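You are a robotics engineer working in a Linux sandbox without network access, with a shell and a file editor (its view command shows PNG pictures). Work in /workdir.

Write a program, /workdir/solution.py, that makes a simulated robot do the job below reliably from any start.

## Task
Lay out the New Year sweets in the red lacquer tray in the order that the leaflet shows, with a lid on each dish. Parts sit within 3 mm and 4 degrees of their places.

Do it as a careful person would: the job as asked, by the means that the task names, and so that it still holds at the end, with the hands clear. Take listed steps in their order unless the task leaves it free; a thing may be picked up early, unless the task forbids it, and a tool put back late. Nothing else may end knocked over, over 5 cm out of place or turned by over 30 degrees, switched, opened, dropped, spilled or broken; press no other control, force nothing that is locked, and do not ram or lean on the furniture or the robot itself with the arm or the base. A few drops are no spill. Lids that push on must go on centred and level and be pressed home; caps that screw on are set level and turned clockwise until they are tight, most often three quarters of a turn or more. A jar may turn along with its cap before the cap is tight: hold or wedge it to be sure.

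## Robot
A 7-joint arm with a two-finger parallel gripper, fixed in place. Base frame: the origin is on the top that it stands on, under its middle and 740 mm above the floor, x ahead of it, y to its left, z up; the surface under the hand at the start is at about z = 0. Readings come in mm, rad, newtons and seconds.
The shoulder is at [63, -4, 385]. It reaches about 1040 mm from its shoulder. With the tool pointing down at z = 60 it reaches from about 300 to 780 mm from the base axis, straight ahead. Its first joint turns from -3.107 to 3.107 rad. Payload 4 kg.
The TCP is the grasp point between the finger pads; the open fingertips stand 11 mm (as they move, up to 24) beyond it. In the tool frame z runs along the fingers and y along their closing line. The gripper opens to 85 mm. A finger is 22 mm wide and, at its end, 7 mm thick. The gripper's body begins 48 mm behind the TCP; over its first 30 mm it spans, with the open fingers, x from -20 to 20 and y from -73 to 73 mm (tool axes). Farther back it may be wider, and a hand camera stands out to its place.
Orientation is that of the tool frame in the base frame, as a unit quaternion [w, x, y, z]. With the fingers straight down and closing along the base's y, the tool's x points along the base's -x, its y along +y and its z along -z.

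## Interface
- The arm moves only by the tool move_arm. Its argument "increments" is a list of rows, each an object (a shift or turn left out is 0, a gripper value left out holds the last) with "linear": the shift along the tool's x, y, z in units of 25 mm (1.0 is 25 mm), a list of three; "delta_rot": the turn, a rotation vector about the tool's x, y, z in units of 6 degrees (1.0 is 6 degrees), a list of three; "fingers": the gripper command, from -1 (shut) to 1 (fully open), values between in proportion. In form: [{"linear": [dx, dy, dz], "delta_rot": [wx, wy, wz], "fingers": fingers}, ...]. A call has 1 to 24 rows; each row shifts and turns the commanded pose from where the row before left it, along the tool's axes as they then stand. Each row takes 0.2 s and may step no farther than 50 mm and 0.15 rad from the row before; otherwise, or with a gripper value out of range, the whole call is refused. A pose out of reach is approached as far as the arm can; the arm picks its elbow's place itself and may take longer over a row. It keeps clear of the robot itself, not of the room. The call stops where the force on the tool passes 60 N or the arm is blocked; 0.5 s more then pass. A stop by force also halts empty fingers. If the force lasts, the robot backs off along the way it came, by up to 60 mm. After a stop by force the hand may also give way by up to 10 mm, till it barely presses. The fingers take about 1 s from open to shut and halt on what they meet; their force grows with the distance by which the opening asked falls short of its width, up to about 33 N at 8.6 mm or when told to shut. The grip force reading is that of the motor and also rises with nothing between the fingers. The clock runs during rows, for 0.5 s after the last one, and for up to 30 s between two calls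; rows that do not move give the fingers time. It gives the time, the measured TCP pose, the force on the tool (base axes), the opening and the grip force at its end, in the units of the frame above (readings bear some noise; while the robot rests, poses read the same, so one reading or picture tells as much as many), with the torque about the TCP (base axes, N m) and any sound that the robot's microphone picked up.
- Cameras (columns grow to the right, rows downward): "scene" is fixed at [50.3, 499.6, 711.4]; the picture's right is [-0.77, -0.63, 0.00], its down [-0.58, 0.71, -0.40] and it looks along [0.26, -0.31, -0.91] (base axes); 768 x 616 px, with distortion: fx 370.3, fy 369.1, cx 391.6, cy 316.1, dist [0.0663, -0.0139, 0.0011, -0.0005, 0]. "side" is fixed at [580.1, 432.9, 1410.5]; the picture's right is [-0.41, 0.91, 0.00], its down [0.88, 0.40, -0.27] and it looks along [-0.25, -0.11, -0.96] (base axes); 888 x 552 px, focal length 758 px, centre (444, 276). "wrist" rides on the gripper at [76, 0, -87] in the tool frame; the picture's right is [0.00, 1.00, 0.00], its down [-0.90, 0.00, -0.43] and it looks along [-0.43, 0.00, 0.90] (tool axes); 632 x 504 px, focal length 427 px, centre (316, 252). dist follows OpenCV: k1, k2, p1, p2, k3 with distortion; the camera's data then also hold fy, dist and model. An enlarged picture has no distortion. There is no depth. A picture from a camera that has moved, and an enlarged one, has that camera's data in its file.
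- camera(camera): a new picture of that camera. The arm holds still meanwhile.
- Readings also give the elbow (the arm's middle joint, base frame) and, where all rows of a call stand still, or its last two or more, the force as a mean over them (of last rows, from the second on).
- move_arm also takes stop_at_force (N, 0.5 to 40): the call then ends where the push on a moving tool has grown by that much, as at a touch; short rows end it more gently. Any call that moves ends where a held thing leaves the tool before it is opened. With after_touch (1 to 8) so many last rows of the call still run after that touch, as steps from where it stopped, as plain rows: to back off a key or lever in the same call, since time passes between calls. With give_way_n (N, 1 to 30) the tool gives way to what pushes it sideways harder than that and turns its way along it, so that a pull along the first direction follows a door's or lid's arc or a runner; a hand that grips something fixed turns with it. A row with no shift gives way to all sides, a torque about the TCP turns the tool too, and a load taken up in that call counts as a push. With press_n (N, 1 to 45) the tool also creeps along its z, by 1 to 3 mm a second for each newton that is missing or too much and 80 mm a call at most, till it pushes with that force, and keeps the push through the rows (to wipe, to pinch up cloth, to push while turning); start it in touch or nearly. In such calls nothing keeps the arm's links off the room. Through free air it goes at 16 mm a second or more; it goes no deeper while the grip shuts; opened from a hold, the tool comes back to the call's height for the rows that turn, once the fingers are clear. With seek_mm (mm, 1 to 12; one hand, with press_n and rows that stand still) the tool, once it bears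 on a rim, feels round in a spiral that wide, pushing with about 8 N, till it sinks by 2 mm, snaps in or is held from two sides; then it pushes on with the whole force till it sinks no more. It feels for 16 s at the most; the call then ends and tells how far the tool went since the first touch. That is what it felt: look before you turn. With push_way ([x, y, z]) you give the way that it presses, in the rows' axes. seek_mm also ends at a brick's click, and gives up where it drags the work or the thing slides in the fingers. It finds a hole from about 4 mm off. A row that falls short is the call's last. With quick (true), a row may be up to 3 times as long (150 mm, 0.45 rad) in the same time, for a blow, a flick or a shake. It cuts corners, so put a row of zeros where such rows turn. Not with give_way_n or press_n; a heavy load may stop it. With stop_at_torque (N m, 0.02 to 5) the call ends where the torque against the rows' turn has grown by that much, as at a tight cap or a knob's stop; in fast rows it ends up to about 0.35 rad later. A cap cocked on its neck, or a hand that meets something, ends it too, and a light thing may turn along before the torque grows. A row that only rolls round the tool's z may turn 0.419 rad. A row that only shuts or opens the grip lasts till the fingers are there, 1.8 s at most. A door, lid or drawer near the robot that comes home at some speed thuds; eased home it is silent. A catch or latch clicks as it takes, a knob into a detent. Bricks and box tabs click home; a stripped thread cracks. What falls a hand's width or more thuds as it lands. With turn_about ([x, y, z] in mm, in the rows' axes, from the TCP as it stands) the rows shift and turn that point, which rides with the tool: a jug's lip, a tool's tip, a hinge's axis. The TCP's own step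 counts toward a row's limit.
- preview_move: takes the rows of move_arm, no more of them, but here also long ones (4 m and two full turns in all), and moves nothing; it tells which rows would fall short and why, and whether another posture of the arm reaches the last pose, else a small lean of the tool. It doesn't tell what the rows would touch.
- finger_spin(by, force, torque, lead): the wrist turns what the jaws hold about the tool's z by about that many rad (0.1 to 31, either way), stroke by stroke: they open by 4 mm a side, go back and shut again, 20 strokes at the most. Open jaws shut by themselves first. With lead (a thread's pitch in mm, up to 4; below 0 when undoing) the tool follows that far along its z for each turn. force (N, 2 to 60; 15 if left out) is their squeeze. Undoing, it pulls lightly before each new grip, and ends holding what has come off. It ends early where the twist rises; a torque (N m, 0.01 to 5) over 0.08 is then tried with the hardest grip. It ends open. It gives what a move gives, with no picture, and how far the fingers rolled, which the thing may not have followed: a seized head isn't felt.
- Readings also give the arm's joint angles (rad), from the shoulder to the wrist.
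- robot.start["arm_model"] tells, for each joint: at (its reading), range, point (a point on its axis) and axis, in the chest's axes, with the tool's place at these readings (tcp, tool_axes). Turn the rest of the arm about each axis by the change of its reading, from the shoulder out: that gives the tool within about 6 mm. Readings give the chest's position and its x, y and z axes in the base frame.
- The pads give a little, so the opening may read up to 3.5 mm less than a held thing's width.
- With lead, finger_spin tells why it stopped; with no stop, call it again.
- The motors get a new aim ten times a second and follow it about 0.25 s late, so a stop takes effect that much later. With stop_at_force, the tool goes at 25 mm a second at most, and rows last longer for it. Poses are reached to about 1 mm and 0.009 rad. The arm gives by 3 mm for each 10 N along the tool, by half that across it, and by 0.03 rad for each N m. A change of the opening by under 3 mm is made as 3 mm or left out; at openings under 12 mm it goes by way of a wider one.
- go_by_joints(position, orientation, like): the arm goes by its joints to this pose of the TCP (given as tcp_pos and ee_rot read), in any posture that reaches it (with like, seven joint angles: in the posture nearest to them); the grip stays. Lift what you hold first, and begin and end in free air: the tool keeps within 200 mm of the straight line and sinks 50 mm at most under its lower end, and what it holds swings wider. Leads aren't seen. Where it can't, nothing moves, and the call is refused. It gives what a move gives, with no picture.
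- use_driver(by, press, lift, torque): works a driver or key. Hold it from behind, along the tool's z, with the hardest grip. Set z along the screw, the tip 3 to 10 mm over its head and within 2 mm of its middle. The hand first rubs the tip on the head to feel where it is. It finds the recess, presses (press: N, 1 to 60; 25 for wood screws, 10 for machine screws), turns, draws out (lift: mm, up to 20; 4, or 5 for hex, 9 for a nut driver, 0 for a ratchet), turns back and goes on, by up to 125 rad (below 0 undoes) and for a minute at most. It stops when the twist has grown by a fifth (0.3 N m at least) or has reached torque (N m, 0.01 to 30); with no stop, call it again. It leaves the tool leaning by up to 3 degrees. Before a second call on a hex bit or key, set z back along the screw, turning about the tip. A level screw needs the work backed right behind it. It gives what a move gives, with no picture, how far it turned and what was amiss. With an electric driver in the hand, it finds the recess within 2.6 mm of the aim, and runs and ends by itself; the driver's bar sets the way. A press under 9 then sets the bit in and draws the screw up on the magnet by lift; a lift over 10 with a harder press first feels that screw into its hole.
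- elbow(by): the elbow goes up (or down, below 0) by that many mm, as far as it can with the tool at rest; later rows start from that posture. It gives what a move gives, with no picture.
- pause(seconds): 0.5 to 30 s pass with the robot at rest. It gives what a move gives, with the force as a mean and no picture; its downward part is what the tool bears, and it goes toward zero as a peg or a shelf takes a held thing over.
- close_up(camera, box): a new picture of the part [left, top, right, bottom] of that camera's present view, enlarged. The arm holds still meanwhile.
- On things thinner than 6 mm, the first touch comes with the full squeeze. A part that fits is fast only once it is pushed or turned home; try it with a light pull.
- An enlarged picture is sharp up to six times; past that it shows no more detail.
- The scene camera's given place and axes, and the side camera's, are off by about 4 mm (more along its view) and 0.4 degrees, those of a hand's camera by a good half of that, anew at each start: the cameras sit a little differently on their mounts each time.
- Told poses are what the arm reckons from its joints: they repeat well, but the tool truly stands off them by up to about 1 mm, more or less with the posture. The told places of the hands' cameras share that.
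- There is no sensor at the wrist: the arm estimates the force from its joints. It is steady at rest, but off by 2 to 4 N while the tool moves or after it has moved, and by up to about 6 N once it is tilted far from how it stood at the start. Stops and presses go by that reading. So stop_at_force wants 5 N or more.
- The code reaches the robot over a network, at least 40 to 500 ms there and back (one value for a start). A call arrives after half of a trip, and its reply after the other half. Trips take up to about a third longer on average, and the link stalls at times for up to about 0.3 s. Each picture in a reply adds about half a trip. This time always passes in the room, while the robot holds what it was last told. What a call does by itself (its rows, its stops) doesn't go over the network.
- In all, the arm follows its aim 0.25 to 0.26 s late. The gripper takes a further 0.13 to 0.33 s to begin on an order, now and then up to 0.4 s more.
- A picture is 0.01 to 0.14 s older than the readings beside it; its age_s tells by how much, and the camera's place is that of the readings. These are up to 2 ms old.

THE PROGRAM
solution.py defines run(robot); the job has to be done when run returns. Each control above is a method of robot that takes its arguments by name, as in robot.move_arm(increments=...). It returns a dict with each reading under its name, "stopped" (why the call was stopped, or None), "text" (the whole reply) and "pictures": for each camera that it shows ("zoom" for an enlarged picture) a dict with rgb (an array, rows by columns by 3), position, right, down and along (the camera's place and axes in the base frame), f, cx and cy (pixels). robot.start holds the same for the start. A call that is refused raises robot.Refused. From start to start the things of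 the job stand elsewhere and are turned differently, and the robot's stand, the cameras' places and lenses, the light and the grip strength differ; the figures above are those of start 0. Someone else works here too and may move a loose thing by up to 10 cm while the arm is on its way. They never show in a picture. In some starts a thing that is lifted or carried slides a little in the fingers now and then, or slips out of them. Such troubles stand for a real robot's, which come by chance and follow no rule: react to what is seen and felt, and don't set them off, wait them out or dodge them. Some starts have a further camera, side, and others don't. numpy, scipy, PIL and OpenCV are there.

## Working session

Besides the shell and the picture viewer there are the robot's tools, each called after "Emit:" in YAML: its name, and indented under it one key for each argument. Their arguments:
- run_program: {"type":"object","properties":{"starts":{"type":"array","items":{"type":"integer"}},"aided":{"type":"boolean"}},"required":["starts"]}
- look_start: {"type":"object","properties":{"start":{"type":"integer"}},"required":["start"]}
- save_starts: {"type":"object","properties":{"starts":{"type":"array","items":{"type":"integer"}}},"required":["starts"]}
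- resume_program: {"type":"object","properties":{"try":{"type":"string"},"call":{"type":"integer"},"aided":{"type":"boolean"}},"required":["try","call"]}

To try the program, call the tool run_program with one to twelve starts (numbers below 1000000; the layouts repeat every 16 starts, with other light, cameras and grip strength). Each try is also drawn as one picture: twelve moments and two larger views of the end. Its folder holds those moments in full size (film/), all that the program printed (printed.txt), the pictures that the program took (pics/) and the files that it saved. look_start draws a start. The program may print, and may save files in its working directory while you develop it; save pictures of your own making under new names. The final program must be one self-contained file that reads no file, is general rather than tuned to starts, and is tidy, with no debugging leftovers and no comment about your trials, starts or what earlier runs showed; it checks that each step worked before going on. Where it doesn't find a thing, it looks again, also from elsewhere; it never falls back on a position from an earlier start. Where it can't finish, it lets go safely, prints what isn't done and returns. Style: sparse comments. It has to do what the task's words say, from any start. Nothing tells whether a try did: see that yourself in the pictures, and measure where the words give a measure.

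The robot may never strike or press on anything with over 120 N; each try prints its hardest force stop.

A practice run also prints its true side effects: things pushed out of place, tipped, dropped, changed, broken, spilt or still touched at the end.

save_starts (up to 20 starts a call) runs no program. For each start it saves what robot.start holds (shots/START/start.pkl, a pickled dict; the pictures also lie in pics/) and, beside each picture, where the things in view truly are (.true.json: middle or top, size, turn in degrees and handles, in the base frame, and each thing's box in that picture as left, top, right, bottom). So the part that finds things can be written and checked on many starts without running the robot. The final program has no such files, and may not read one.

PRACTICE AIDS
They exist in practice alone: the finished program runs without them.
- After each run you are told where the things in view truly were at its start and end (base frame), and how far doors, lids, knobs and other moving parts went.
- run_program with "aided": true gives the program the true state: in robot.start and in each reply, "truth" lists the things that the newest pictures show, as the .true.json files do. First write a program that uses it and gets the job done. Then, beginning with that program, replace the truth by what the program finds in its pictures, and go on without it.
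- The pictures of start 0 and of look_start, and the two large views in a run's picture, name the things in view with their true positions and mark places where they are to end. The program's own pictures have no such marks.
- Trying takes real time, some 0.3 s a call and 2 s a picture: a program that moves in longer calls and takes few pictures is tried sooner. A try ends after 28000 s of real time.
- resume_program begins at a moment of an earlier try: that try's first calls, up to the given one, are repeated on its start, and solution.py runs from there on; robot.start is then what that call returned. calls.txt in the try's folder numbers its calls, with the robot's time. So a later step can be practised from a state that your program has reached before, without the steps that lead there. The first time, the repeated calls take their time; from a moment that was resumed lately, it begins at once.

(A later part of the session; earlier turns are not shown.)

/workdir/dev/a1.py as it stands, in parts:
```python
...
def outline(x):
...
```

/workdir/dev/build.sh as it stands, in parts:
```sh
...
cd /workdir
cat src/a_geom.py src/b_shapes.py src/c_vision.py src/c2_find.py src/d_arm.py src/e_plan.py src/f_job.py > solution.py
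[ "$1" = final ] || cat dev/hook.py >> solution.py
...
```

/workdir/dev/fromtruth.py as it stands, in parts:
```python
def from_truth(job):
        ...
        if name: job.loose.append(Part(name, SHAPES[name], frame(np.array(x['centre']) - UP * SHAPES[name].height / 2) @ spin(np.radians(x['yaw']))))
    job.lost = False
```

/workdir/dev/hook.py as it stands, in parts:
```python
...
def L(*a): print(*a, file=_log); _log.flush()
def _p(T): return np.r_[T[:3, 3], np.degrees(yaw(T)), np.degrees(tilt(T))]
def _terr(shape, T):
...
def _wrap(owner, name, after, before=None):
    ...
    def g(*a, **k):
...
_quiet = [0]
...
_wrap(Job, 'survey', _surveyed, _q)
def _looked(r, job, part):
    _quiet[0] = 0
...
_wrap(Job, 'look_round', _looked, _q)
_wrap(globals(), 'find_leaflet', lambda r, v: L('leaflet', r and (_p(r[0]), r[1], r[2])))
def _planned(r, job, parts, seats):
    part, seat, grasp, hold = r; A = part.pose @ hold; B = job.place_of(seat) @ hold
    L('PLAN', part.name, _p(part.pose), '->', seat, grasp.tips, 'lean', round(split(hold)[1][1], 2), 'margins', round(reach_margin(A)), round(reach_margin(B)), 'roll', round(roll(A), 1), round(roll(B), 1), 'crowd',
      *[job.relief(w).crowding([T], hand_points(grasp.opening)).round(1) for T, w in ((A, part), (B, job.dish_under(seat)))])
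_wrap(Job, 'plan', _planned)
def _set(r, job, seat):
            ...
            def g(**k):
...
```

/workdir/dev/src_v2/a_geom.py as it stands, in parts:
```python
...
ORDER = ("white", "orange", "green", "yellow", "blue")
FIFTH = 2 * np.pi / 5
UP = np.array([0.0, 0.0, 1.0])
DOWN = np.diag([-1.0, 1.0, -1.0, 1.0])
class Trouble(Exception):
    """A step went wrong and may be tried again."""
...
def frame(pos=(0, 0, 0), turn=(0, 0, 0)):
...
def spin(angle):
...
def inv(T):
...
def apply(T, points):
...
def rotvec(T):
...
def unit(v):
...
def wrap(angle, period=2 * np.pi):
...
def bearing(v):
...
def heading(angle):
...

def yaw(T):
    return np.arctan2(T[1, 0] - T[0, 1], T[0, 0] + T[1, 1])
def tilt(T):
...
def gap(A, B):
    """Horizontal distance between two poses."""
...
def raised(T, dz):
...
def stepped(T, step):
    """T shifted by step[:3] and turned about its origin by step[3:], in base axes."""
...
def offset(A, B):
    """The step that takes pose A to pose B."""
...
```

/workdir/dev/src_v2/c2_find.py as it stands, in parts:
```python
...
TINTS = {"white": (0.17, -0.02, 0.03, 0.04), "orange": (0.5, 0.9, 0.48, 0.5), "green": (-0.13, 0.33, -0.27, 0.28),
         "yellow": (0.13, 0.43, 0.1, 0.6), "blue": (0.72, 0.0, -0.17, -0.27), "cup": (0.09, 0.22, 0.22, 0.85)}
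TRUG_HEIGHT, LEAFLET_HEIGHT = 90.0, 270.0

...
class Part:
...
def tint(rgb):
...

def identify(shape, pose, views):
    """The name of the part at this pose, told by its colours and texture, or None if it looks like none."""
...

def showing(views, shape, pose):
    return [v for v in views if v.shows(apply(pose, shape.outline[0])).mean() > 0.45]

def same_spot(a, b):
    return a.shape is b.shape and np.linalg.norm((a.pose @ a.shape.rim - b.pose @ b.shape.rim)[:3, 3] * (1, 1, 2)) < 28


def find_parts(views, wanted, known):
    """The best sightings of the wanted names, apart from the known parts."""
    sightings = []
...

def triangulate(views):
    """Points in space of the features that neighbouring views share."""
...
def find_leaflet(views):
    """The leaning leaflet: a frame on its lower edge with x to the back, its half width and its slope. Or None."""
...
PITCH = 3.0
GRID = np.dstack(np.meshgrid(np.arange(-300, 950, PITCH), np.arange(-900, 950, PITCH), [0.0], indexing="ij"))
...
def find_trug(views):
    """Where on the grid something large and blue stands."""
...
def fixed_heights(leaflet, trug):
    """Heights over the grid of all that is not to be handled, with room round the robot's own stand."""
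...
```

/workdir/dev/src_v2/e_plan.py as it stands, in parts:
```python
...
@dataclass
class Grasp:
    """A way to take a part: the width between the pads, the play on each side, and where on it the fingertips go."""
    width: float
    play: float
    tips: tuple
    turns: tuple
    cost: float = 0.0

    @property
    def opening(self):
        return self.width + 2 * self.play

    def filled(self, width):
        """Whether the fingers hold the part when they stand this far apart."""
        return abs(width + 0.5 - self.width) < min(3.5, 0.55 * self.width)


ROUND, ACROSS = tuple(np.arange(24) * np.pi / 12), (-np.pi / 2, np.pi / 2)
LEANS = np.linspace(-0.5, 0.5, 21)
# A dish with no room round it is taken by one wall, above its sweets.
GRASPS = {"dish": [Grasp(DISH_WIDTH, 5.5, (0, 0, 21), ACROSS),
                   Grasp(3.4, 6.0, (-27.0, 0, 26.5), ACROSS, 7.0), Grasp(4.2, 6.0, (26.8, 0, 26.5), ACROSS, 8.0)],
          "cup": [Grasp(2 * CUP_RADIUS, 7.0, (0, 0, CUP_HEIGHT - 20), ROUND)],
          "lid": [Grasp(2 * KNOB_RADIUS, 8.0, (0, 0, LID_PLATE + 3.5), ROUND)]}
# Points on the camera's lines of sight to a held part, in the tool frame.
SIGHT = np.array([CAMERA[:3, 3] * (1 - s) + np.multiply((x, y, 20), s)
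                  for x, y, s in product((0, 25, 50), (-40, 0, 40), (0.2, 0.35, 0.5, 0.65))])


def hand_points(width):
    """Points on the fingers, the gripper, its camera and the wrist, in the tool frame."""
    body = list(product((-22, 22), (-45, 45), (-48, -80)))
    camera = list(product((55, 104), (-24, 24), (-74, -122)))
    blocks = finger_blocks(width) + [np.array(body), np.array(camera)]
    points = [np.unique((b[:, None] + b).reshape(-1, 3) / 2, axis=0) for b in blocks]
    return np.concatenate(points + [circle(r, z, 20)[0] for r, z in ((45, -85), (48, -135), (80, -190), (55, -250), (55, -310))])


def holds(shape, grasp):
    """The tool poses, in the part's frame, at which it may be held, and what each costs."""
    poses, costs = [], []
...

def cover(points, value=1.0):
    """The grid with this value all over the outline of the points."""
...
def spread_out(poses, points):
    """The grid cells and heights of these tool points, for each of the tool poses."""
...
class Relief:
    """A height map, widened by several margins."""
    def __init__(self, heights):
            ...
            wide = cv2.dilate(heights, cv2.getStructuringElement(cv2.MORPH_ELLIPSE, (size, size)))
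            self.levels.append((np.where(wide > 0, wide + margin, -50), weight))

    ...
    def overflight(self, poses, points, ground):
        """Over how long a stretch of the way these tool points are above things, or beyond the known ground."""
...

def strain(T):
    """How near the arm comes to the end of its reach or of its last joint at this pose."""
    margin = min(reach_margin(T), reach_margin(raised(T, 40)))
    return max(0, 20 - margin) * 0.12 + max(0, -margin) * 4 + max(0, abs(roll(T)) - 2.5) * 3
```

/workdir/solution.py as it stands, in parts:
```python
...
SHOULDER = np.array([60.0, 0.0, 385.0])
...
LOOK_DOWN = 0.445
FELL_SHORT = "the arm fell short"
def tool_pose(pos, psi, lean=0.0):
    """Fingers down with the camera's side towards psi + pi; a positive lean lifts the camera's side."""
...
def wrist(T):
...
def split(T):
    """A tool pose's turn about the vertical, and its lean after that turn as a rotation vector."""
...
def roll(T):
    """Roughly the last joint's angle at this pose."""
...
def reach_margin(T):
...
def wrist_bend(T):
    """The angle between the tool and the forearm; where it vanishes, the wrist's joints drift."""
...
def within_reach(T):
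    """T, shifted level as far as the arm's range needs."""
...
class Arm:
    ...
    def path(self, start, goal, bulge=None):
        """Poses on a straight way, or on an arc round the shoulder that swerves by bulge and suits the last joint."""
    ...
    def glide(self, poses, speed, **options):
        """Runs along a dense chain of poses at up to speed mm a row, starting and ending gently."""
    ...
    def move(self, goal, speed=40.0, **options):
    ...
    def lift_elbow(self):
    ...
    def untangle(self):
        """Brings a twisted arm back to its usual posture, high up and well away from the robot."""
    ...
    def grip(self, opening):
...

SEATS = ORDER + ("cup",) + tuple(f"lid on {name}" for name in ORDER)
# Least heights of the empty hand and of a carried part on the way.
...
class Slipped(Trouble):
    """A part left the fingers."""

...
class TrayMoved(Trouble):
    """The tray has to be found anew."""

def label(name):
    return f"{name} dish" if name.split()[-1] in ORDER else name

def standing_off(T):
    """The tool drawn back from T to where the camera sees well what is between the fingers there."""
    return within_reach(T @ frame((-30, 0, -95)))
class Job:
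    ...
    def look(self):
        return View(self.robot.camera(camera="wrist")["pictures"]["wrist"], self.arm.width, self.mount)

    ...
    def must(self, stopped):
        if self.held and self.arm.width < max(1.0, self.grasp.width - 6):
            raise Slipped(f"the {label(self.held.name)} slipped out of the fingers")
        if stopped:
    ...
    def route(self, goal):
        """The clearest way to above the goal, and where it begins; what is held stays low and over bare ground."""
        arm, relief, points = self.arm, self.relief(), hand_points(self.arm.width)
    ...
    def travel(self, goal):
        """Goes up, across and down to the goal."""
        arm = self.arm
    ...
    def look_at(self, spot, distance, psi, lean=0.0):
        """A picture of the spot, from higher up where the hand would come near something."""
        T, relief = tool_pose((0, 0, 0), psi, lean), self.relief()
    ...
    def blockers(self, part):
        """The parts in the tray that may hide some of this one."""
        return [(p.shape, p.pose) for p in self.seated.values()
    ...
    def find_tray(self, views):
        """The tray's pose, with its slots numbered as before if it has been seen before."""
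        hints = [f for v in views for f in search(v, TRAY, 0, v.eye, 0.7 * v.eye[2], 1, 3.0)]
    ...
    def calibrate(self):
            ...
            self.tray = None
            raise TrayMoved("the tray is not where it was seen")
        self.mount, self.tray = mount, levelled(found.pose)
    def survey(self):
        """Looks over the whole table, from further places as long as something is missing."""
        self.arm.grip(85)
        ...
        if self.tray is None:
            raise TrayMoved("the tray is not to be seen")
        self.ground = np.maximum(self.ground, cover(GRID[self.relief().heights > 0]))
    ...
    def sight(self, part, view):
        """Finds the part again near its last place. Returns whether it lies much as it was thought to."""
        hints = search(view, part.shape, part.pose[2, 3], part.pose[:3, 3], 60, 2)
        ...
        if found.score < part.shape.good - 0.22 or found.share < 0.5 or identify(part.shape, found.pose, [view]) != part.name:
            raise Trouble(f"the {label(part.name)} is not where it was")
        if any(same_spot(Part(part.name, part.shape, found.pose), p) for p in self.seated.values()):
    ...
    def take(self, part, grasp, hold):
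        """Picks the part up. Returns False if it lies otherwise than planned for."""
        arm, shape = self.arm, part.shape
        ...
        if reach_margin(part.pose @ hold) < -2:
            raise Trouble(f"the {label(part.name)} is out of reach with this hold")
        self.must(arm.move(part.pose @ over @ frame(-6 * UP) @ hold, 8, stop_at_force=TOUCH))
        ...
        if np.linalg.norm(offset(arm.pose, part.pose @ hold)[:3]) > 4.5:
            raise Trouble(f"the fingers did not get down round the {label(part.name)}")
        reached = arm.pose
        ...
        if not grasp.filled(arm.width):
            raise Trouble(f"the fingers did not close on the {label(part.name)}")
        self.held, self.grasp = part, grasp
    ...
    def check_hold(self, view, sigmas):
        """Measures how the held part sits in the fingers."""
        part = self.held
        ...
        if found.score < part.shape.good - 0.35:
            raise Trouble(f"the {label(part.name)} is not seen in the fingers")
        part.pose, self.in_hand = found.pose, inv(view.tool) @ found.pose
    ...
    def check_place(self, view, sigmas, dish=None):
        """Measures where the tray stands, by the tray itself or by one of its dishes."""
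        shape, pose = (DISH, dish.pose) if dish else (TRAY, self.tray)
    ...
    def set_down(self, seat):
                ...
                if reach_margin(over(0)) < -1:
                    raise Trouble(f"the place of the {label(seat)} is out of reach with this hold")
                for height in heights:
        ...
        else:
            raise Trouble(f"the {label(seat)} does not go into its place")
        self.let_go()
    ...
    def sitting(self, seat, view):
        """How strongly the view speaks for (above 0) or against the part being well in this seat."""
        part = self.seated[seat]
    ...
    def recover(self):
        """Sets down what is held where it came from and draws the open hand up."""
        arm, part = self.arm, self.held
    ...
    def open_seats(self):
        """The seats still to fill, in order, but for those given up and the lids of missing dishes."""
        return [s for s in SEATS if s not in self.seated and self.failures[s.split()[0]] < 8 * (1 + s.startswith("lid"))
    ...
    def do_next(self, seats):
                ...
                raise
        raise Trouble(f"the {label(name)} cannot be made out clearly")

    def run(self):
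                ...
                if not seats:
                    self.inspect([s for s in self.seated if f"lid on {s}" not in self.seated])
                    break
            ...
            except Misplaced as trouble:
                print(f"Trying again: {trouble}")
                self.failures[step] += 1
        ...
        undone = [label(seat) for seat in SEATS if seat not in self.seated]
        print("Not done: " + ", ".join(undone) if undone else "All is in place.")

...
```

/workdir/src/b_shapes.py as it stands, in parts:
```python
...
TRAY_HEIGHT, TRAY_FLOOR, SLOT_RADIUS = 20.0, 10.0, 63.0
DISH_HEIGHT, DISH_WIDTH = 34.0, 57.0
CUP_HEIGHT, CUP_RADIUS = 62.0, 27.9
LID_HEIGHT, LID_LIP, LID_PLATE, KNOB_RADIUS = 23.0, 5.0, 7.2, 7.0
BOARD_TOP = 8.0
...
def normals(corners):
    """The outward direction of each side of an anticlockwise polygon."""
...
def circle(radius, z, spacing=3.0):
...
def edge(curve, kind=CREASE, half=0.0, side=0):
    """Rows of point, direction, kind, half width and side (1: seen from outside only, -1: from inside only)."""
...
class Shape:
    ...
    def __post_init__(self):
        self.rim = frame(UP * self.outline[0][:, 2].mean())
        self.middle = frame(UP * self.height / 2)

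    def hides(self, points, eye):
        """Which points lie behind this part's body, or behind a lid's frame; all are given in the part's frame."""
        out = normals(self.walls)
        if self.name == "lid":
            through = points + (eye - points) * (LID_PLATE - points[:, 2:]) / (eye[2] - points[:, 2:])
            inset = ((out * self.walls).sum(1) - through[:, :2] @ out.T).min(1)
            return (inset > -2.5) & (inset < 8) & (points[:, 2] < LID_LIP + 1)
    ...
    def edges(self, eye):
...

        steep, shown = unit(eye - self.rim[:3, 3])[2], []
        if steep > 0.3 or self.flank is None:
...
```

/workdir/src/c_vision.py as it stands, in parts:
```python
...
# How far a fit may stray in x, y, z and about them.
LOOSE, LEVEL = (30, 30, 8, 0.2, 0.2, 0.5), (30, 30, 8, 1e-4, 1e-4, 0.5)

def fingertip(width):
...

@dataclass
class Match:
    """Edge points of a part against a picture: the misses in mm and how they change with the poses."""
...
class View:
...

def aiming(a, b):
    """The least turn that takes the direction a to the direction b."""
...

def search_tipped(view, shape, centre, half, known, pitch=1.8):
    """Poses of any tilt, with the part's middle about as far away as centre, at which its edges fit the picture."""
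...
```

```bash
cd /workdir; python - <<'EOF'
p='src/b_shapes.py'; s=open(p).read()
s=s.replace('''        self.middle = frame(UP * self.height / 2)
''','''        self.middle = frame(UP * self.height / 2)
        self.flip = frame(UP * self.height, (np.pi, 0, 0))
        self.body = np.concatenate([self.outline[0][::3] * (1, 1, 0) + z * UP for z in (0, self.rim[2, 3] + 1)])

    def steepness(self, eye):
        """The sine of the angle from which an eye point, in the part's frame, looks down on its top."""
        return unit(eye - self.rim[:3, 3])[2]
''')
s=s.replace("steep, shown = unit(eye - self.rim[:3, 3])[2], []","steep, shown = self.steepness(eye), []")
open(p,'w').write(s)

p='src/c_vision.py'; s=open(p).read()
s=s.replace('''LOOSE, LEVEL = (30, 30, 8, 0.2, 0.2, 0.5), (30, 30, 8, 1e-4, 1e-4, 0.5)''','''FREE, LOOSE, LEVEL = (30, 30, 30, 0.5, 0.5, 0.5), (30, 30, 8, 0.2, 0.2, 0.5), (30, 30, 8, 1e-4, 1e-4, 0.5)''')
old=s[s.index("def aiming(a, b):"):s.index("def search_tipped")]
s=s.replace(old,'')
open(p,'w').write(s)
p='src/a_geom.py'; s=open(p).read()
s=s.replace("def yaw(T):",old+"def yaw(T):")
open(p,'w').write(s)

p='src/c2_find.py'; s=open(p).read()
old=s[s.index("def identify("):s.index("def showing(")]
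new='''def traits(shape, pose, views):
    """How grainy the part's top looks, how much its middle stands out, and its tints. Or None if no view shows it."""
    rim = shape.outline[0]
    floor = apply(pose, np.concatenate([rim * (s, s, 1) - (0, 0, 0 if shape is LID else 4) for s in (0.45, 0.55, 0.65)]))
    knob = apply(pose, np.concatenate([circle(r, LID_HEIGHT - 4, 1.5)[0] for r in (3, 5.5)]))
    rows = []
    for view in views:
        seen = view.shows(floor)
        if seen.mean() > 0.5 and view.shows(apply(pose, rim)).mean() > 0.3:
            here, *beside = (lookup(view.image, view.project(floor[seen] + d)[None])[0] for d in (0, *3 * pose.T[:2, :3]))
            grain = np.median(sum(np.abs(c - here).sum(1) for c in beside) / (here.sum(1) + 30))
            fill = np.median(here, 0)
            spot = np.abs(lookup(view.image, view.project(knob)[None])[0] - fill).sum(1).mean() / (fill.sum() + 30)
            rows.append([grain, spot, *tint(fill), *tint(np.median(view.colours(apply(pose, rim)), 0))])
    return np.median(rows, 0) if rows else None


def identify(shape, pose, views):
    """The name of the part at this pose, told by its colours and texture, or None if it looks like none."""
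    seen = traits(shape, pose, [v for v in views if shape is LID or shape.steepness(apply(inv(pose), v.eye)) > 0.4])
    if seen is None:
        return None
    grain, spot, *tints = seen
    if shape is LID:
        clear = grain < GRAINY and np.abs(tints[:2]).max() < 0.35
        return "lid" if spot > 0.1 and (clear or pose[2, 3] > 14) else None
    misfit = {name: np.linalg.norm(np.subtract(tints, TINTS[name]) * (1, 1, 0.4, 0.4))
              for name in (ORDER if shape is DISH else ["cup"])}
    name = min(misfit, key=misfit.get)
    return name if grain > GRAINY and misfit[name] < (0.45 if shape is DISH else 0.25) else None


'''
s=s.replace(old,new)
s=s.replace("TRUG_HEIGHT, LEAFLET_HEIGHT = 90.0, 270.0","GRAINY = 0.1\nTRUG_HEIGHT, LEAFLET_HEIGHT = 90.0, 270.0")
old=s[s.index("def same_spot("):s.index("def find_parts(")]
new='''def same_spot(a, b):
    apart = (a.pose @ a.shape.middle - b.pose @ b.shape.middle)[:3, 3] * (1, 1, 2)
    return a.shape is b.shape and np.linalg.norm(apart) < (14 if a.shape is LID else 28)


'''
s=s.replace(old,new)
new='''def find_fallen(views, name, spot, guesses, known):
    """The part of this name near the spot, however it lies, apart from the known parts. Or None."""
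    shape = SHAPES[name]
    bodies = [(p.shape, p.pose) for p in known]
    hints = [(f, v) for v in views for f in search_tipped(v, shape, spot * (1, 1, 0) + 35 * UP, 120, bodies)]

    def agreement(pose):
        found = [m for m in (v.match(shape, pose, 2.0) for v in views) if m]
        return sum((m.weight * (np.abs(m.miss) < 2.5)).mean() for m in found) / max(len(found), 1)

    tried, starts = [], list(guesses)
    for hint, view in sorted(hints, key=lambda h: -h[0].score):
        if len(tried) < 60 and all(v is not view or np.linalg.norm(offset(hint.pose, T) / (10, 10, 10, 0.4, 0.4, 0.4)) > 1 for T, v in tried):
            tried.append((hint.pose, view))
            pose = fit(shape, hint.pose, [view], 3, FREE).pose
            ray = unit(pose[:3, 3] - view.eye)
            starts.append(max((frame(depth * ray) @ pose for depth in range(-36, 37, 6)), key=agreement))
    best, least = None, shape.good - 0.25
    for start in starts:
        found = fit(shape, start, views, 3, FREE)
        part, seen_as = Part(name, shape, found.pose), identify(shape, found.pose, views)
        score = found.score + 0.1 * (seen_as == name)
        if score > least and seen_as in (name, None) and len(showing(views, shape, found.pose)) > 1:
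            if -8 < apply(found.pose, shape.body)[:, 2].min() < 80 and not any(same_spot(part, p) for p in known):
                best, least = part, score
    return best


def open_end_up(shape, pose, views):
    """The pose of a dish or cup, or its upside-down twin: the one that has the sweets at its top."""
    ends = [(T, v) for T in (pose, pose @ shape.flip) for v in views if traits(shape, T, [v]) is not None]
    pose, view = max(ends, key=lambda end: shape.steepness(apply(inv(end[0]), end[1].eye)), default=(pose, None))
    return pose if view is None or traits(shape, pose, [view])[0] > GRAINY else pose @ shape.flip


def triangulate('''
s=s.replace("def triangulate(",new)
open(p,'w').write(s)

p='src/e_plan.py'; s=open(p).read()
old=s[s.index("@dataclass\nclass Grasp"):s.index("# Points on the camera's lines")]
new='''class Grasp:
    """A way to take a part: the width between the pads, the play on each side and the holds that go with it.

    A hold is a tool pose in the part's frame. Unless the grasp is final, it only serves to put the part by.
    """

    def __init__(self, width, play, depth, cost, tips, final=True):
        """tips are tool poses at the fingertips, which go this deep along the part."""
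        self.width, self.opening, self.depth, self.final = width, width + 2 * play, depth, final
        self.holds = np.array(tips) @ frame(-fingertip(width) * UP)
        self.costs = cost + final * 6 * np.arccos(np.minimum(1, -self.holds[:, 2, 2]))

    def filled(self, width):
        """Whether the fingers hold the part when they stand this far apart."""
        return abs(width + 0.5 - self.width) < min(3.5, 0.55 * self.width)

    def drawn_back(self, hold, clearance):
        """The hold drawn back till the fingertips are this far clear of the part."""
        back = frame((self.depth + clearance) * UP)
        return back @ hold if self.final else hold @ inv(back)


ROUND, ACROSS = tuple(np.arange(24) * np.pi / 12), (-np.pi / 2, np.pi / 2)
LEANS = np.linspace(-0.5, 0.5, 21)


def from_above(tips, turns, rise=4.0, skews=(0.0,)):
    return [tool_pose(tips + rise * abs(np.sin(lean)) * UP, psi, lean) @ frame(turn=(skew, 0, 0))
            for psi, lean, skew in product(turns, LEANS, skews)]


def clamp(shape, thickness):
    """The grasp across top and underside, from the edge."""
    tips, out = [], normals(shape.walls)
    for a, side in product(ROUND, (-1, 1)):
        reach = ((out * shape.walls).sum(1) / np.maximum(out @ heading(a)[:2], 1e-6)).min()
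        tips.append(frame((reach - 16) * heading(a) + thickness / 2 * UP) @ spin(a + side * np.pi / 2)
                    @ frame(turn=(side * np.pi / 2, 0, 0)) @ DOWN)
    return Grasp(thickness, 7.0, 16, [0.05 * np.hypot(*T[:2, 3]) for T in tips], tips, False)


# A dish with no room round it is taken by one wall, above its sweets; one that leans away may be taken askew.
GRASPS = {"dish": [Grasp(DISH_WIDTH, 5.5, 13, 0, from_above((0, 0, 21), ACROSS)),
                   Grasp(3.4, 6.0, 7.5, 7, from_above((-27.0, 0, 26.5), ACROSS)),
                   Grasp(4.2, 6.0, 7.5, 8, from_above((26.8, 0, 26.5), ACROSS)),
                   Grasp(DISH_WIDTH + 2.5, 6.0, 24, 8, from_above((0, 0, 17), ACROSS, skews=(-0.25, 0.25)), False),
                   Grasp(DISH_WIDTH, 5.5, 20, 8, DISH.flip @ from_above((0, 0, 19), ACROSS), False),
                   clamp(DISH, DISH_HEIGHT)],
          "cup": [Grasp(2 * CUP_RADIUS, 7.0, 20, 0, from_above((0, 0, 42), ROUND)),
                  Grasp(2 * CUP_RADIUS, 6.0, 11, 5, from_above((0, 0, 51), ROUND)),
                  Grasp(2 * CUP_RADIUS, 7.0, 32, 8, CUP.flip @ from_above((0, 0, 34), ROUND), False),
                  clamp(CUP, CUP_HEIGHT)],
          "lid": [Grasp(2 * KNOB_RADIUS, 8.0, 12.3, 0, from_above((0, 0, LID_PLATE + 3.5), ROUND, 9.0)),
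                  clamp(LID, LID_PLATE)]}
# The most that the tool leans to put a part down; a part that is still tilted then drops onto its underside.
STEEPEST = 0.95
'''
s=s.replace(old,new)
old=s[s.index("def holds(shape"):s.index("def cover(")]
s=s.replace(old,'')
s=s.replace("np.where(wide > 0, wide + margin, -50)","np.where(wide > 0, wide + margin, BOARD_TOP - 2 - margin)")
old=s[s.index("def strain(T):"):]
new='''def strain(T):
    """How near the arm comes to the end of its reach or of its wrist's joints at this pose."""
    margin, lean = min(reach_margin(T), reach_margin(raised(T, 40))), tilt(T @ DOWN)
    cost = 0.12 * max(0, 20 - margin) + 4 * max(0, -margin) + 3 * max(0, abs(roll(T)) - 2.5)
    if lean > 0.6:
        outward = T[:3, 2] @ heading(bearing(wrist(T)))
        cost += 25 * (lean - 0.6) + 20 * max(0, abs(wrist_bend(T) - 1.2) - 0.6) + 10 * max(0, outward - 0.3) + 2 * abs(roll(T))
    return cost
'''
s=s.replace(old,new)
open(p,'w').write(s)
EOF
cat > src/f_job.py <<'EOF'


# ---------------------------------------------------------------- the job

SEATS = ORDER + ("cup",) + tuple(f"lid on {name}" for name in ORDER)
# Least heights of the empty hand and of a carried part on the way.
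ROAM, CARRY = 90.0, 58.0
TOUCH = 7.0
DETOUR = 12.0
# How far something may be from where it is expected: in x, y, z and about them.
ROUGH, FINE = (2, 2, 1.0, 1e-4, 1e-4, 0.02), (0.4, 0.4, 0.3, 1e-4, 1e-4, 0.005)
UNMOVED = (0.3, 0.3, 0.3, 0.005, 0.005, 0.006)


class Slipped(Trouble):
    """A part left the fingers."""


class TrayMoved(Trouble):
    """The tray has to be found anew."""


def label(name):
    return f"{name} dish" if name.split()[-1] in ORDER else name


def kind(seat):
    return seat.split()[0]


def standing_off(T):
    """The tool drawn back from T to where the camera sees well what is between the fingers there."""
    return within_reach(T @ frame((-30, 0, -95)))


class Job:
    def __init__(self, robot):
        self.robot, self.arm = robot, Arm(robot)
        self.mount = np.eye(4)
        self.fixed = fixed_heights(None, np.zeros(GRID.shape[:2], bool))
        self.tray, self.tray_found, self.ground = None, False, 0
        self.loose, self.seated, self.last_seen, self.gone = [], {}, {}, Counter()
        self.target = self.held = self.grasp = self.in_hand = self.origin = None
        self.failures, self.failed_holds = Counter(), []

    # ---- looking and getting about

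    def look(self):
        return View(self.robot.camera(camera="wrist")["pictures"]["wrist"], self.arm.width, self.mount)

    @property
    def parts(self):
        return self.loose + list(self.seated.values())

    def relief(self, *without):
        heights = self.fixed
        things = [(TRAY, self.tray)] if self.tray is not None else []
        for shape, pose in things + [(p.shape, p.pose) for p in self.parts if p not in (*without, self.held)]:
            for points in [shape.body] + [circle(KNOB_RADIUS, LID_HEIGHT)[0]] * (shape is LID):
                heights = np.maximum(heights, cover(apply(pose, points), apply(pose, points)[:, 2].max()))
        return Relief(heights)

    def must(self, stopped):
        if self.held and self.arm.width < max(1.0, self.grasp.width - 6):
            raise Slipped(f"the {label(self.held.name)} slipped out of the fingers")
        if stopped:
            raise Trouble(stopped)

    def route(self, goal):
        """The clearest way to above the goal, and where it begins; what is held stays low and over bare ground."""
        arm, relief, points = self.arm, self.relief(), hand_points(self.arm.width)
        if self.held:
            load = apply(self.in_hand, self.held.shape.body)
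            points = np.r_[points, load]
        lowest = (CARRY if self.held else ROAM) - min((points @ T[2, :3]).min() for T in (arm.aim, goal))
        if gap(arm.aim, goal) < 70 and np.linalg.norm(offset(arm.aim, goal)[3:]) < 0.3:
            lowest = max(arm.aim[2, 3], goal[2, 3])
        ways = []
        for rise, bulge in product((0, 12, 28, 50, 90, 180), (0, 40, -40, 80, -80, 120, -120)):
            ends = [within_reach(raised(T, max(0, lowest + rise - T[2, 3]))) for T in (arm.aim, goal)]
            way = arm.path(*ends, bulge)
            crowding = relief.crowding(way, points)
            cost = (crowding + crowding ** 2 / 4).mean() + 0.003 * rise + 0.002 * abs(bulge)
            if self.held:
                cost += 0.012 * rise + 0.006 * relief.overflight(way, load, self.ground)
            ways.append((cost, ends[0], way))
        return min(ways, key=lambda w: w[0])[1:]

    def travel(self, goal):
        """Goes up, across and down to the goal."""
        arm = self.arm
        for _ in range(3):
            above, way = self.route(goal)
            if above[2, 3] > arm.aim[2, 3] + 2:
                self.must(arm.move(above, 20 if self.held else 40))
            stopped = arm.glide(way, 25 if self.held else 45)
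            arm.lift_elbow()
            if stopped != FELL_SHORT:
                break
        self.must(stopped)
        if way[-1][2, 3] > goal[2, 3] + 2:
            self.must(arm.move(goal, 12, stop_at_force=15))

    def look_at(self, spot, distance, psi, lean=0.0):
        """A picture of the spot, from higher up where the hand would come near something."""
        T = tool_pose((0, 0, 0), psi, lean)
        T = frame(spot - apply(T @ CAMERA, distance * UP)) @ T
        goals = [within_reach(raised(T, rise)) for rise in range(0, 241, 20)]
        self.travel(goals[np.argmin(self.relief().crowding(goals, hand_points(self.arm.width)))])
        return self.look()

    def look_from_all_sides(self, spot, distance):
        self.arm.untangle()
        self.arm.opening = 85.0
        turns = np.copysign(2.0, roll(self.arm.aim)) * np.array([1, 0, -1])
        return [self.look_at(spot, distance, bearing(SHOULDER - spot) + turn) for turn in turns]

    # ---- finding the tray and the parts

    def shift_tray(self, pose):
        for part in self.seated.values():
            part.pose = pose @ inv(self.tray) @ part.pose
        self.tray = pose

    def blockers(self, part):
        """The parts in the tray that may hide some of this one."""
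        return [(p.shape, p.pose) for p in self.seated.values()
                if p is not part and p.shape is not LID and not (part and part.shape is LID and p.shape is DISH)]

    def find_tray(self, views):
        """The tray's pose, with its slots numbered as before if it has been seen before."""
        hints = [f for v in views for f in search(v, TRAY, 0, v.focus, 0.7 * v.eye[2], 1, 3.0)]
        hint = best_of(hints)
        if hint.score < 0.36:
            return None
        near = showing(views, TRAY, hint.pose)
        pose = fit(TRAY, hint.pose, near, 4, (30, 30, 0.3, 1e-4, 1e-4, 0.5)).pose
        if self.tray is None:
            return pose

        def likeness(T):
            dishes = [p for p in self.seated.values() if p.shape is DISH]
            named = sum(identify(DISH, T @ inv(self.tray) @ p.pose, near) == p.name for p in dishes)
            return named - 0.2 * abs(wrap(yaw(T) - yaw(self.tray)))
        return max((pose @ spin(k * FIFTH) for k in range(5)), key=likeness)

    def calibrate(self):
        views, mount = self.look_from_all_sides(self.tray[:3, 3] + 35 * UP, 235), np.eye(4)
        for view in views:
            view.calibrate(mount)
        found = calibrate(self.tray, views, mount)
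        if found.score < 0.55:
            self.tray = None
            raise TrayMoved("the tray is not where it was seen")
        self.mount, self.tray = mount, levelled(found.pose)

    def wanted(self):
        return [kind(seat) for seat in SEATS if seat not in self.seated]

    def missing(self):
        return list(Counter(self.wanted()) - Counter(p.name for p in self.loose) - self.gone)

    def note_parts(self, views):
        """Takes over the parts that the views show; the others keep their last known places."""
        wanted = self.wanted()
        found = find_parts(views, wanted, self.seated.values())
        kept = [p for p in self.loose if not any(f.name == p.name and gap(f.pose, p.pose) < 30 for f in found)]
        self.loose = []
        for part in found + kept:
            if sum(p.name == part.name for p in self.loose) < wanted.count(part.name):
                self.loose.append(part)

    def survey(self):
        """Looks over the whole table, from further places as long as something is missing."""
        self.arm.grip(85)
        self.must(self.arm.move(within_reach(raised(self.arm.aim, max(0, 375 - self.arm.aim[2, 3])))))
        views, tray = [], None
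        for radius, height, count in ((450, 530, 13), (570, 420, 12), (380, 400, 10)):
            bearings = np.linspace(1.45, -1.55, count)[::1 if bearing(wrist(self.arm.aim)) > 0 else -1]
            views += [self.look_at(SHOULDER * (1, 1, 0) + radius * heading(b), height, b - np.pi / 2, LOOK_DOWN) for b in bearings]
            tray = self.find_tray(views)
            if tray is None:
                continue
            if self.tray is None:
                self.tray = tray
                self.calibrate()
                for view in views:
                    view.calibrate(self.mount)
                leaflet = find_leaflet(views)
                self.fixed = fixed_heights(leaflet, find_trug(views))
                front = yaw(leaflet[0]) + np.pi if leaflet else bearing(SHOULDER - self.tray[:3, 3])
                self.tray = self.tray @ spin(np.round(wrap(front - yaw(self.tray)) / FIFTH) * FIFTH)
            else:
                self.shift_tray(tray)
            self.note_parts(views)
            if not self.missing() or self.last_seen:
                break
        if tray is None:
            raise TrayMoved("the tray is not to be seen")
        self.ground = np.maximum(self.ground, cover(GRID[self.relief().heights > 0]))
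        self.tray_found = True

    def doubt(self, part):
        """Marks the part as one that has to be looked for."""
        self.loose = [p for p in self.loose if p is not part]
        self.last_seen[part.name] = part.pose

    def seek(self, name):
        """Looks for a part round its last place, then ever farther off. Gives it up if it is nowhere."""
        last = self.last_seen.get(name, self.tray)
        spots = GRID[ndimage.maximum_filter(self.ground, 61) * (self.fixed < 100) > 0]
        spots = spots[np.abs(np.linalg.norm(spots - SHOULDER * (1, 1, 0), axis=1) - 450) < 290]
        guesses = [last] + [self.place_of(s) for s in self.open_seats() if kind(s) == name]
        spot = last[:3, 3] * (1, 1, 0)
        while True:
            views = self.look_from_all_sides(spot + 30 * UP, 330)
            self.note_parts(views)
            if name not in self.missing():
                return
            part = find_fallen(views, name, spot, guesses, self.parts + [Part("tray", TRAY, self.tray)])
            if part:
                break
            spots = spots[np.abs(spots - spot).max(1) > 170]
            if not len(spots):
                self.gone[name] += 1
                return
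            spot = spots[np.linalg.norm(spots - last[:3, 3], axis=1).argmin()]
        self.loose.append(part)
        if part.shape is not LID:
            if abs(part.pose[2, 2]) < 0.7:
                middle, axis = (part.pose @ part.shape.middle)[:3, 3], bearing(part.pose[:3, 2])
                views += [self.look_at(middle, 280, axis + turn, -0.35) for turn in (0, np.pi)]
            part.pose = open_end_up(part.shape, part.pose, views)

    # ---- choosing what to take, and how

    def dish_under(self, seat):
        return self.seated[seat.split()[-1]] if kind(seat) == "lid" else None

    def place_of(self, seat):
        if seat in ORDER:
            return self.tray @ spin(ORDER.index(seat) * FIFTH) @ frame((SLOT_RADIUS, 0, TRAY_FLOOR))
        if seat == "cup":
            return self.tray @ frame(TRAY_FLOOR * UP)
        return raised(self.dish_under(seat).pose, DISH_HEIGHT - LID_LIP)

    def awkwardness(self, grasp, tools, *without):
        where, z = spread_out(tools, SIGHT)
        hidden = np.sqrt((z < self.fixed[where]).sum(1))
        return self.relief(*without).crowding(tools, hand_points(grasp.opening)) + hidden + [strain(T) for T in tools]

    def setting_costs(self, grasp, seat, parts):
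        if not grasp.final:
            return np.full(len(grasp.holds), np.inf)
        costs = self.awkwardness(grasp, self.place_of(seat) @ grasp.holds, self.dish_under(seat), *parts)
        if seat == "cup":
            costs = np.tile(costs.reshape(len(ROUND), -1).min(0), len(ROUND))
        return costs + grasp.costs

    def taking_costs(self, grasp, part):
        costs = self.awkwardness(grasp, part.pose @ grasp.holds, part)
        for where, hold in (failed[1:] for failed in self.failed_holds if failed[0] is grasp):
            if gap(part.pose, where) < 20:
                costs += [5 * (np.linalg.norm(offset(hold, T)[3:]) < 0.25) for T in grasp.holds]
        # A lid that lies on top of something goes first.
        return costs - (part.shape is LID) * 0.5 * max(0, part.pose[2, 3] - 12)

    def plan(self, parts, seats):
        """The next of these parts, such that the others can be done too: its seat, its grasp and its hold.

        Also tells whether the part has to be put by and taken anew, as no hold suits both ends of the way.
        """
        grasps = GRASPS[parts[0].shape.name]
        choices = [(grasp, hold) for grasp in grasps for hold in grasp.holds]
        taking = np.array([np.concatenate([self.taking_costs(g, part) for g in grasps]) for part in parts])
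        direct = np.array([np.concatenate([self.setting_costs(g, seat, parts) for g in grasps]) for seat in seats])
        detour = direct.min(1, keepdims=True) + DETOUR + np.concatenate([g.costs for g in grasps])
        costs = taking[:, None] + np.minimum(direct, detour)
        i, j = min(zip(*linear_sum_assignment(costs.min(2))), key=lambda pair: costs[pair].min())
        k = costs[i, j].argmin()
        return parts[i], seats[j], *choices[k], detour[j, k] < direct[j, k]

    # ---- taking a part

    def sight(self, part, view):
        """Finds the part again near its last place. Returns whether it lies much as it was thought to."""
        hints = search(view, part.shape, part.pose[2, 3], part.pose[:3, 3], 60, 2)
        found = settle(part.shape, [part.pose] + [f.pose for f in hints], [view], 3, self.blockers(part))
        seen = found.score > part.shape.good - 0.22 and found.share > 0.5
        other = any(same_spot(Part(part.name, part.shape, found.pose), p) for p in self.seated.values())
        if other or not seen or identify(part.shape, found.pose, [view]) != part.name:
            raise Trouble(f"the {label(part.name)} is not where it was")
        if part.shape is CUP:
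            found.pose = frame(found.pose[:3, 3] - part.pose[:3, 3]) @ stepped(part.pose, np.r_[0, 0, 0, rotvec(aiming(part.pose[:3, 2], found.pose[:3, 2]))])
        change, part.pose = offset(part.pose, found.pose), found.pose
        return np.linalg.norm(change[:3]) < 15 and np.linalg.norm(change[3:]) < 0.25

    def close_in(self, part, grasp, hold):
        """Brings the fingers to just above the part, measuring it on the way. Returns whether it lay as expected."""
        arm, shape, views = self.arm, part.shape, [self.look()]
        if not self.sight(part, views[0]):
            return False
        self.must(arm.move(part.pose @ grasp.drawn_back(hold, 14), 15, stop_at_force=10))
        views.append(self.look())
        found = settle(shape, [part.pose], views, 1.5, self.blockers(part))
        if gap(found.pose, part.pose) > 8 or fit(shape, found.pose, views[1:], 1, LOOSE).score < shape.good - 0.3:
            self.must(arm.move(standing_off(arm.aim)))
            return False
        part.pose = found.pose
        return True

    def take(self, part, grasp, hold):
        """Picks the part up. Returns False if it lies otherwise than planned for."""
        arm = self.arm
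        arm.untangle()
        arm.opening = grasp.opening
        self.travel(standing_off(part.pose @ hold))
        # Only a hand that comes from the part's top sees enough of it to measure it again.
        if hold[2, 2] < -0.5 and not self.close_in(part, grasp, hold):
            return False
        if reach_margin(part.pose @ hold) < -2:
            raise Trouble(f"the {label(part.name)} is out of reach with this hold")
        self.must(arm.move(part.pose @ grasp.drawn_back(hold, 8), 8, stop_at_force=TOUCH))
        arm.move(part.pose @ hold, 4, stop_at_force=TOUCH)
        if np.linalg.norm(offset(arm.pose, part.pose @ hold)[:3]) > 4.5:
            raise Trouble(f"the fingers did not get down round the {label(part.name)}")
        reached = arm.pose
        arm.grip(grasp.width - 12)
        if not grasp.filled(arm.width):
            raise Trouble(f"the fingers did not close on the {label(part.name)}")
        self.held, self.grasp = part, grasp
        self.in_hand = frame((inv(reached) @ part.pose @ hold)[:3, 3] * (1, 0, 1)) @ inv(hold)
        self.origin = part.pose
        self.must(arm.move(raised(arm.aim, 30), 10))
        if grasp.final:
            self.check_hold(self.look(), (2, 2, 2, 0.02, 0.02, 0.04))
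        return True

    def check_hold(self, view, sigmas):
        """Measures how the held part sits in the fingers."""
        part = self.held
        found = track(part.shape, view.tool @ self.in_hand, view, sigmas)
        if found.score < part.shape.good - 0.35:
            raise Trouble(f"the {label(part.name)} is not seen in the fingers")
        part.pose, self.in_hand = found.pose, inv(view.tool) @ found.pose

    # ---- setting it down

    def bare_spot(self):
        """A place on the table with room all round and in easy reach."""
        room = PITCH * ndimage.distance_transform_edt(self.ground * (self.relief().heights == 0))
        out, away = (np.linalg.norm((GRID - p)[..., :2], axis=2) for p in (SHOULDER, self.arm.pose[:3, 3]))
        merit = np.minimum(room, 110) - 0.4 * np.maximum(0, np.abs(out - 460) - 70) - 0.03 * away
        return GRID[np.unravel_index(merit.argmax(), merit.shape)]

    def put_by(self, seat):
        """Sets the held part on bare ground, as upright as the hold allows and turned to suit its seat."""
        arm, part, hold = self.arm, self.held, inv(self.in_hand)
        slant = frame(turn=unit(np.cross(UP, hold[:3, 2])) * max(0, tilt(hold @ DOWN) - STEEPEST))
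        body = apply(slant, part.shape.body)
        slant = frame(-body.mean(0) * (1, 1, 0) + (BOARD_TOP - body[:, 2].min()) * UP) @ slant
        grasp, spot = GRASPS[part.shape.name][0], self.bare_spot()
        places = np.array([frame(spot) @ spin(a) for a in ROUND[::2]])
        setting = self.setting_costs(grasp, seat, [])
        later = [(self.awkwardness(grasp, T @ grasp.holds) + setting).min() for T in places]
        goal = places[np.argmin(self.awkwardness(self.grasp, places @ slant @ hold) + later)] @ slant @ hold
        self.travel(raised(goal, 20))
        arm.move(raised(goal, -BOARD_TOP - 6), 3, stop_at_force=TOUCH)
        self.must(None)
        self.let_go()
        self.doubt(part)

    def check_place(self, view, sigmas, dish=None):
        """Measures where the tray stands, by the tray itself or by one of its dishes."""
        shape, pose = (DISH, dish.pose) if dish else (TRAY, self.tray)
        others = self.blockers(dish) + ([(self.held.shape, self.held.pose)] if self.held else [])
        found = track(shape, pose, view, sigmas, others, (10, 10, 1.0, 1e-4, 1e-4, 0.2))
        if found.score < shape.good - 0.35:
            raise TrayMoved("the tray is not where it was")
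        self.shift_tray(levelled(found.pose) @ inv(pose) @ self.tray)

    def set_down(self, seat):
        arm, part, dish = self.arm, self.held, self.dish_under(seat)
        entry = LID_LIP if dish else TRAY_HEIGHT - TRAY_FLOOR
        turn = np.eye(4)
        if part.shape is CUP:
            tools = [self.place_of(seat) @ spin(a) @ inv(self.in_hand) for a in ROUND]
            turning = np.abs([wrap(roll(T) - roll(arm.aim)) for T in tools])
            turn = spin(ROUND[np.argmin(self.awkwardness(self.grasp, tools) + 0.1 * turning)])

        def over(height, aside=(0, 0)):
            return self.place_of(seat) @ frame((*aside, height)) @ turn @ inv(self.in_hand)

        for aside in ((0, 0), (0, 0), (1, 0), (-1, 0), (0, 1), (0, -1)):
            behind = over(0) @ frame((-38, 0, -50))
            self.travel(within_reach(raised(behind, max(0, over(52)[2, 3] - behind[2, 3]))))
            for sigmas, heights in ((ROUGH, (52, entry + 20)), (FINE, (entry + 8, entry + 4.5, entry + 1.5))):
                view = self.look()
                self.check_hold(view, UNMOVED)
                self.check_place(view, sigmas, dish)
                if reach_margin(over(0)) < -1:
                    raise Trouble(f"the place of the {label(seat)} is out of reach with this hold")
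                for height in heights:
                    self.must(arm.move(over(height, aside), 3 + height / 4, stop_at_force=10))
            arm.move(over(-5, aside), 2, stop_at_force=TOUCH)
            self.must(None)
            if offset(over(0), arm.pose)[2] < 0.5 * entry:
                break
            self.must(arm.move(raised(arm.aim, 25), 8))
        else:
            raise Trouble(f"the {label(seat)} does not go into its place")
        self.let_go()
        self.loose.remove(part)
        self.seated[seat], part.pose = part, self.place_of(seat)
        self.must(arm.move(standing_off(raised(arm.aim, -30))))
        if self.sitting(seat, self.look()) <= 0:
            self.inspect([seat])

    def let_go(self):
        arm, grasp = self.arm, self.grasp
        self.held.pose, self.held = arm.pose @ self.in_hand, None
        arm.grip(grasp.width + 10)
        self.must(arm.move(within_reach(grasp.drawn_back(arm.aim, 17 if grasp.final else 50)), 8))

    def sitting(self, seat, view):
        """How strongly the view speaks for (above 0) or against the part being well in this seat."""
        part = self.seated[seat]
        if part.shape is not LID:
            self.check_place(view, ROUGH)
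        place = self.place_of(seat)
        found = track(part.shape, place, view, (1.5, 1.5, 0.7, 0.003, 0.003, 0.03), self.blockers(part))
        miss, weight = offset(place, found.pose), max(0, found.score - part.shape.good + 0.32)
        # The part cannot lie below its seat: that much of the miss is an error in depth.
        ray = view.eye - place[:3, 3]
        miss[:3] -= min(0, miss[2]) * ray / ray[2]
        turned = abs(miss[5]) > 0.06 and part.shape is not CUP
        if np.hypot(*miss[:2]) > 2.6 or miss[2] > 2.2 or tilt(found.pose) > 0.045 or turned:
            return -weight
        if weight:
            part.pose = stepped(place, miss * (1, 1, 0, 0, 0, 1))
        return weight

    def inspect(self, seats):
        """Checks these seats from all sides. What does not sit right has to be found and set again."""
        votes = Counter()
        for view in self.look_from_all_sides(self.tray[:3, 3] + 40 * UP, 235):
            self.check_place(view, ROUGH)
            votes.update({seat: self.sitting(seat, view) for seat in seats})
        wrong = [seat for seat in seats if votes[seat] <= 0]
        for seat in wrong:
            self.doubt(self.seated.pop(seat))
        if wrong:
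            raise Trouble(f"the {label(wrong[0])} does not sit right")

    # ---- the whole

    def recover(self):
        """Sets down what is held where it came from and draws the open hand up."""
        arm, part = self.arm, self.held
        arm.grip(arm.opening)
        if part:
            try:
                self.must(None)
                self.travel(within_reach(raised(self.origin, 25) @ inv(self.in_hand)))
            except Trouble:
                pass
            for _ in range(4):
                if arm.width < max(1.0, self.grasp.width - 6) or arm.move(raised(arm.aim, -40), 5, stop_at_force=TOUCH):
                    break
            part.pose = arm.pose @ self.in_hand
        if self.target in self.loose:
            self.doubt(self.target)
        self.held = self.target = None
        arm.grip(arm.width + 10)
        arm.move(within_reach(arm.aim @ frame(-20 * UP)), 10, stop_at_force=20)
        arm.move(within_reach(raised(arm.aim, 40)), 10, stop_at_force=20)
        arm.untangle()

    def open_seats(self):
        """The seats still to fill, in order, but for those given up and the lids of missing dishes."""
        return [s for s in SEATS if s not in self.seated and self.failures[kind(s)] < (16 if kind(s) == "lid" else 8)
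                and (kind(s) != "lid" or s.split()[-1] in self.seated)]

    def fill(self, seats):
        """Brings one part to one of these seats, or a step nearer to it."""
        name = kind(seats[0])
        for _ in range(4):
            self.target, seat, grasp, hold, detour = self.plan([p for p in self.loose if p.name == name], seats)
            self.failed_holds.append((grasp, self.target.pose, hold))
            try:
                if self.take(self.target, grasp, hold):
                    self.failures[name] += int(detour)
                    self.put_by(seat) if detour else self.set_down(seat)
                    self.failed_holds, self.target = [], None
                    return
            except (Slipped, TrayMoved):
                self.failed_holds.pop()
                raise
        raise Trouble(f"the {label(name)} cannot be made out clearly")

    def run(self):
        while sum(self.failures.values()) < 40 and self.failures["looking"] < 6:
            step = "looking"
            try:
                if not self.tray_found:
                    self.survey()
                while self.missing():
                    self.seek(self.missing()[0])
                seats = [s for s in self.open_seats() if any(p.name == kind(s) for p in self.loose)]
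                if not seats:
                    # The lids bear witness for their dishes.
                    self.inspect([s for s in self.seated if f"lid on {s}" not in self.seated])
                    break
                step = kind(seats[0])
                self.fill([s for s in seats if kind(s) == step])
            except (Trouble, self.robot.Refused) as trouble:
                print(f"Trying again: {trouble}")
                self.failures[step] += 1
                self.tray_found &= not isinstance(trouble, TrayMoved)
                self.recover()
        self.arm.move(within_reach(raised(self.arm.aim, max(0, 250 - self.arm.aim[2, 3]))), stop_at_force=20)
        undone = [label(seat) for seat in SEATS if seat not in self.seated]
        print("Not done: " + ", ".join(undone) if undone else "All is in place.")


def run(robot):
    Job(robot).run()
EOF
python - <<'EOF'
p='/workdir/dev/hook.py'; s=open(p).read()
old=s[s.index("def _looked("):s.index("_wrap(globals(), 'find_leaflet'")]
new='''def _looked(r, job, name):
    _quiet[0] = 0; last = job.last_seen.get(name, job.tray)
    L('SEEK', name, _p(last), 'gone', dict(job.gone), 'pics', len(_pics), 'cpu', round(time.time() - _t0))
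    for p in job.loose:
        if gap(p.pose, last) < 150 or p.name == name: L('   ', p.name, _p(p.pose), _terr(p.shape, p.pose))
    L('    true', [(x['name'].split()[0], x['centre'], x['yaw'], x['tilt']) for x in _truth.get('now', []) if 'yaw' in x and np.hypot(*(x['centre'][:2] - last[:2, 3])) < 120 and 'board' not in x['name']])
    _pics[-1]['round'] = (name, last, [(p.name, p.pose) for p in job.loose])
    for q in _pics[-3:]: q['fits'] += [(p.shape.name, p.pose, p.pose, 0) for p in job.loose if p.name == name]
_wrap(Job, 'seek', _looked, _q)
_wrap(globals(), 'find_fallen', lambda r, v, name, spot, *a: L('FALLEN', name, spot, r and _p(r.pose), 'pics', len(_pics)))
_wrap(Job, 'bare_spot', lambda r, job: L('SPOT', r))
'''
s=s.replace(old,new)
old=s[s.index("def _planned("):s.index("_wrap(Job, 'plan', _planned)")]
new='''def _planned(r, job, parts, seats):
    part, seat, grasp, hold, detour = r; A = part.pose @ hold; B = job.place_of(seat) @ hold
    L('PLAN', part.name, _p(part.pose), '->', seat, 'grasp', GRASPS[part.shape.name].index(grasp), 'DETOUR' * int(detour), 'lean', round(split(hold)[1][1], 2), 'tilt', round(tilt(A @ DOWN), 2), 'margins', round(reach_margin(A)), round(reach_margin(B)), 'roll', round(roll(A), 1), round(roll(B), 1), 'crowd',
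      *[job.relief(part, w).crowding([T], hand_points(grasp.opening)).round(1) for T, w in ((A, part), (B, job.dish_under(seat)))])
'''
s=s.replace(old,new)
open(p,'w').write(s)
p='/workdir/dev/fromtruth.py'; s=open(p).read()
s=s.replace("job.lost = False","job.tray_found = True")
open(p,'w').write(s)
EOF
dev/build.sh; cat > dev/names.py <<'EOF'
import ast,sys,builtins
src=open('/workdir/solution.py').read().split('# ==== dev hooks')[0]
t=ast.parse(src)
loads={n.id for n in ast.walk(t) if isinstance(n,ast.Name) and isinstance(n.ctx,ast.Load)}|{n.attr for n in ast.walk(t) if isinstance(n,ast.Attribute) and isinstance(n.ctx,ast.Load)}
stores={n.id for n in ast.walk(t) if isinstance(n,ast.Name) and isinstance(n.ctx,ast.Store)}|{n.name for n in ast.walk(t) if isinstance(n,(ast.FunctionDef,ast.ClassDef))}|{(a.asname or a.name) for n in ast.walk(t) if isinstance(n,(ast.Import,ast.ImportFrom)) for a in n.names}
attrs={n.attr for n in ast.walk(t) if isinstance(n,ast.Attribute) and isinstance(n.ctx,ast.Store)}
args={a.arg for n in ast.walk(t) if isinstance(n,ast.arguments) for a in n.args+n.kwonlyargs+[x for x in (n.vararg,n.kwarg) if x]}|{n.name for n in ast.walk(t) if isinstance(n,ast.ExceptHandler)}
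print('unused',sorted((stores|attrs)-loads))
print('undefined',sorted({n.id for n in ast.walk(t) if isinstance(n,ast.Name)}-stores-args-set(dir(builtins))))
selfs={n.attr for n in ast.walk(t) if isinstance(n,ast.Attribute) and isinstance(n.value,ast.Name) and n.value.id in('self','arm','grasp','shape','part','view')}
print('attrs?',sorted(selfs-stores-attrs))
print('long',[i+1 for i,l in enumerate(src.split('\n')) if len(l)>135], 'lines',src.count('\n'))
EOF
python dev/names.py
```

```text
unused ['_', '__init__', '__post_init__']
undefined []
attrs? []
long [637, 1299] lines 1534
```

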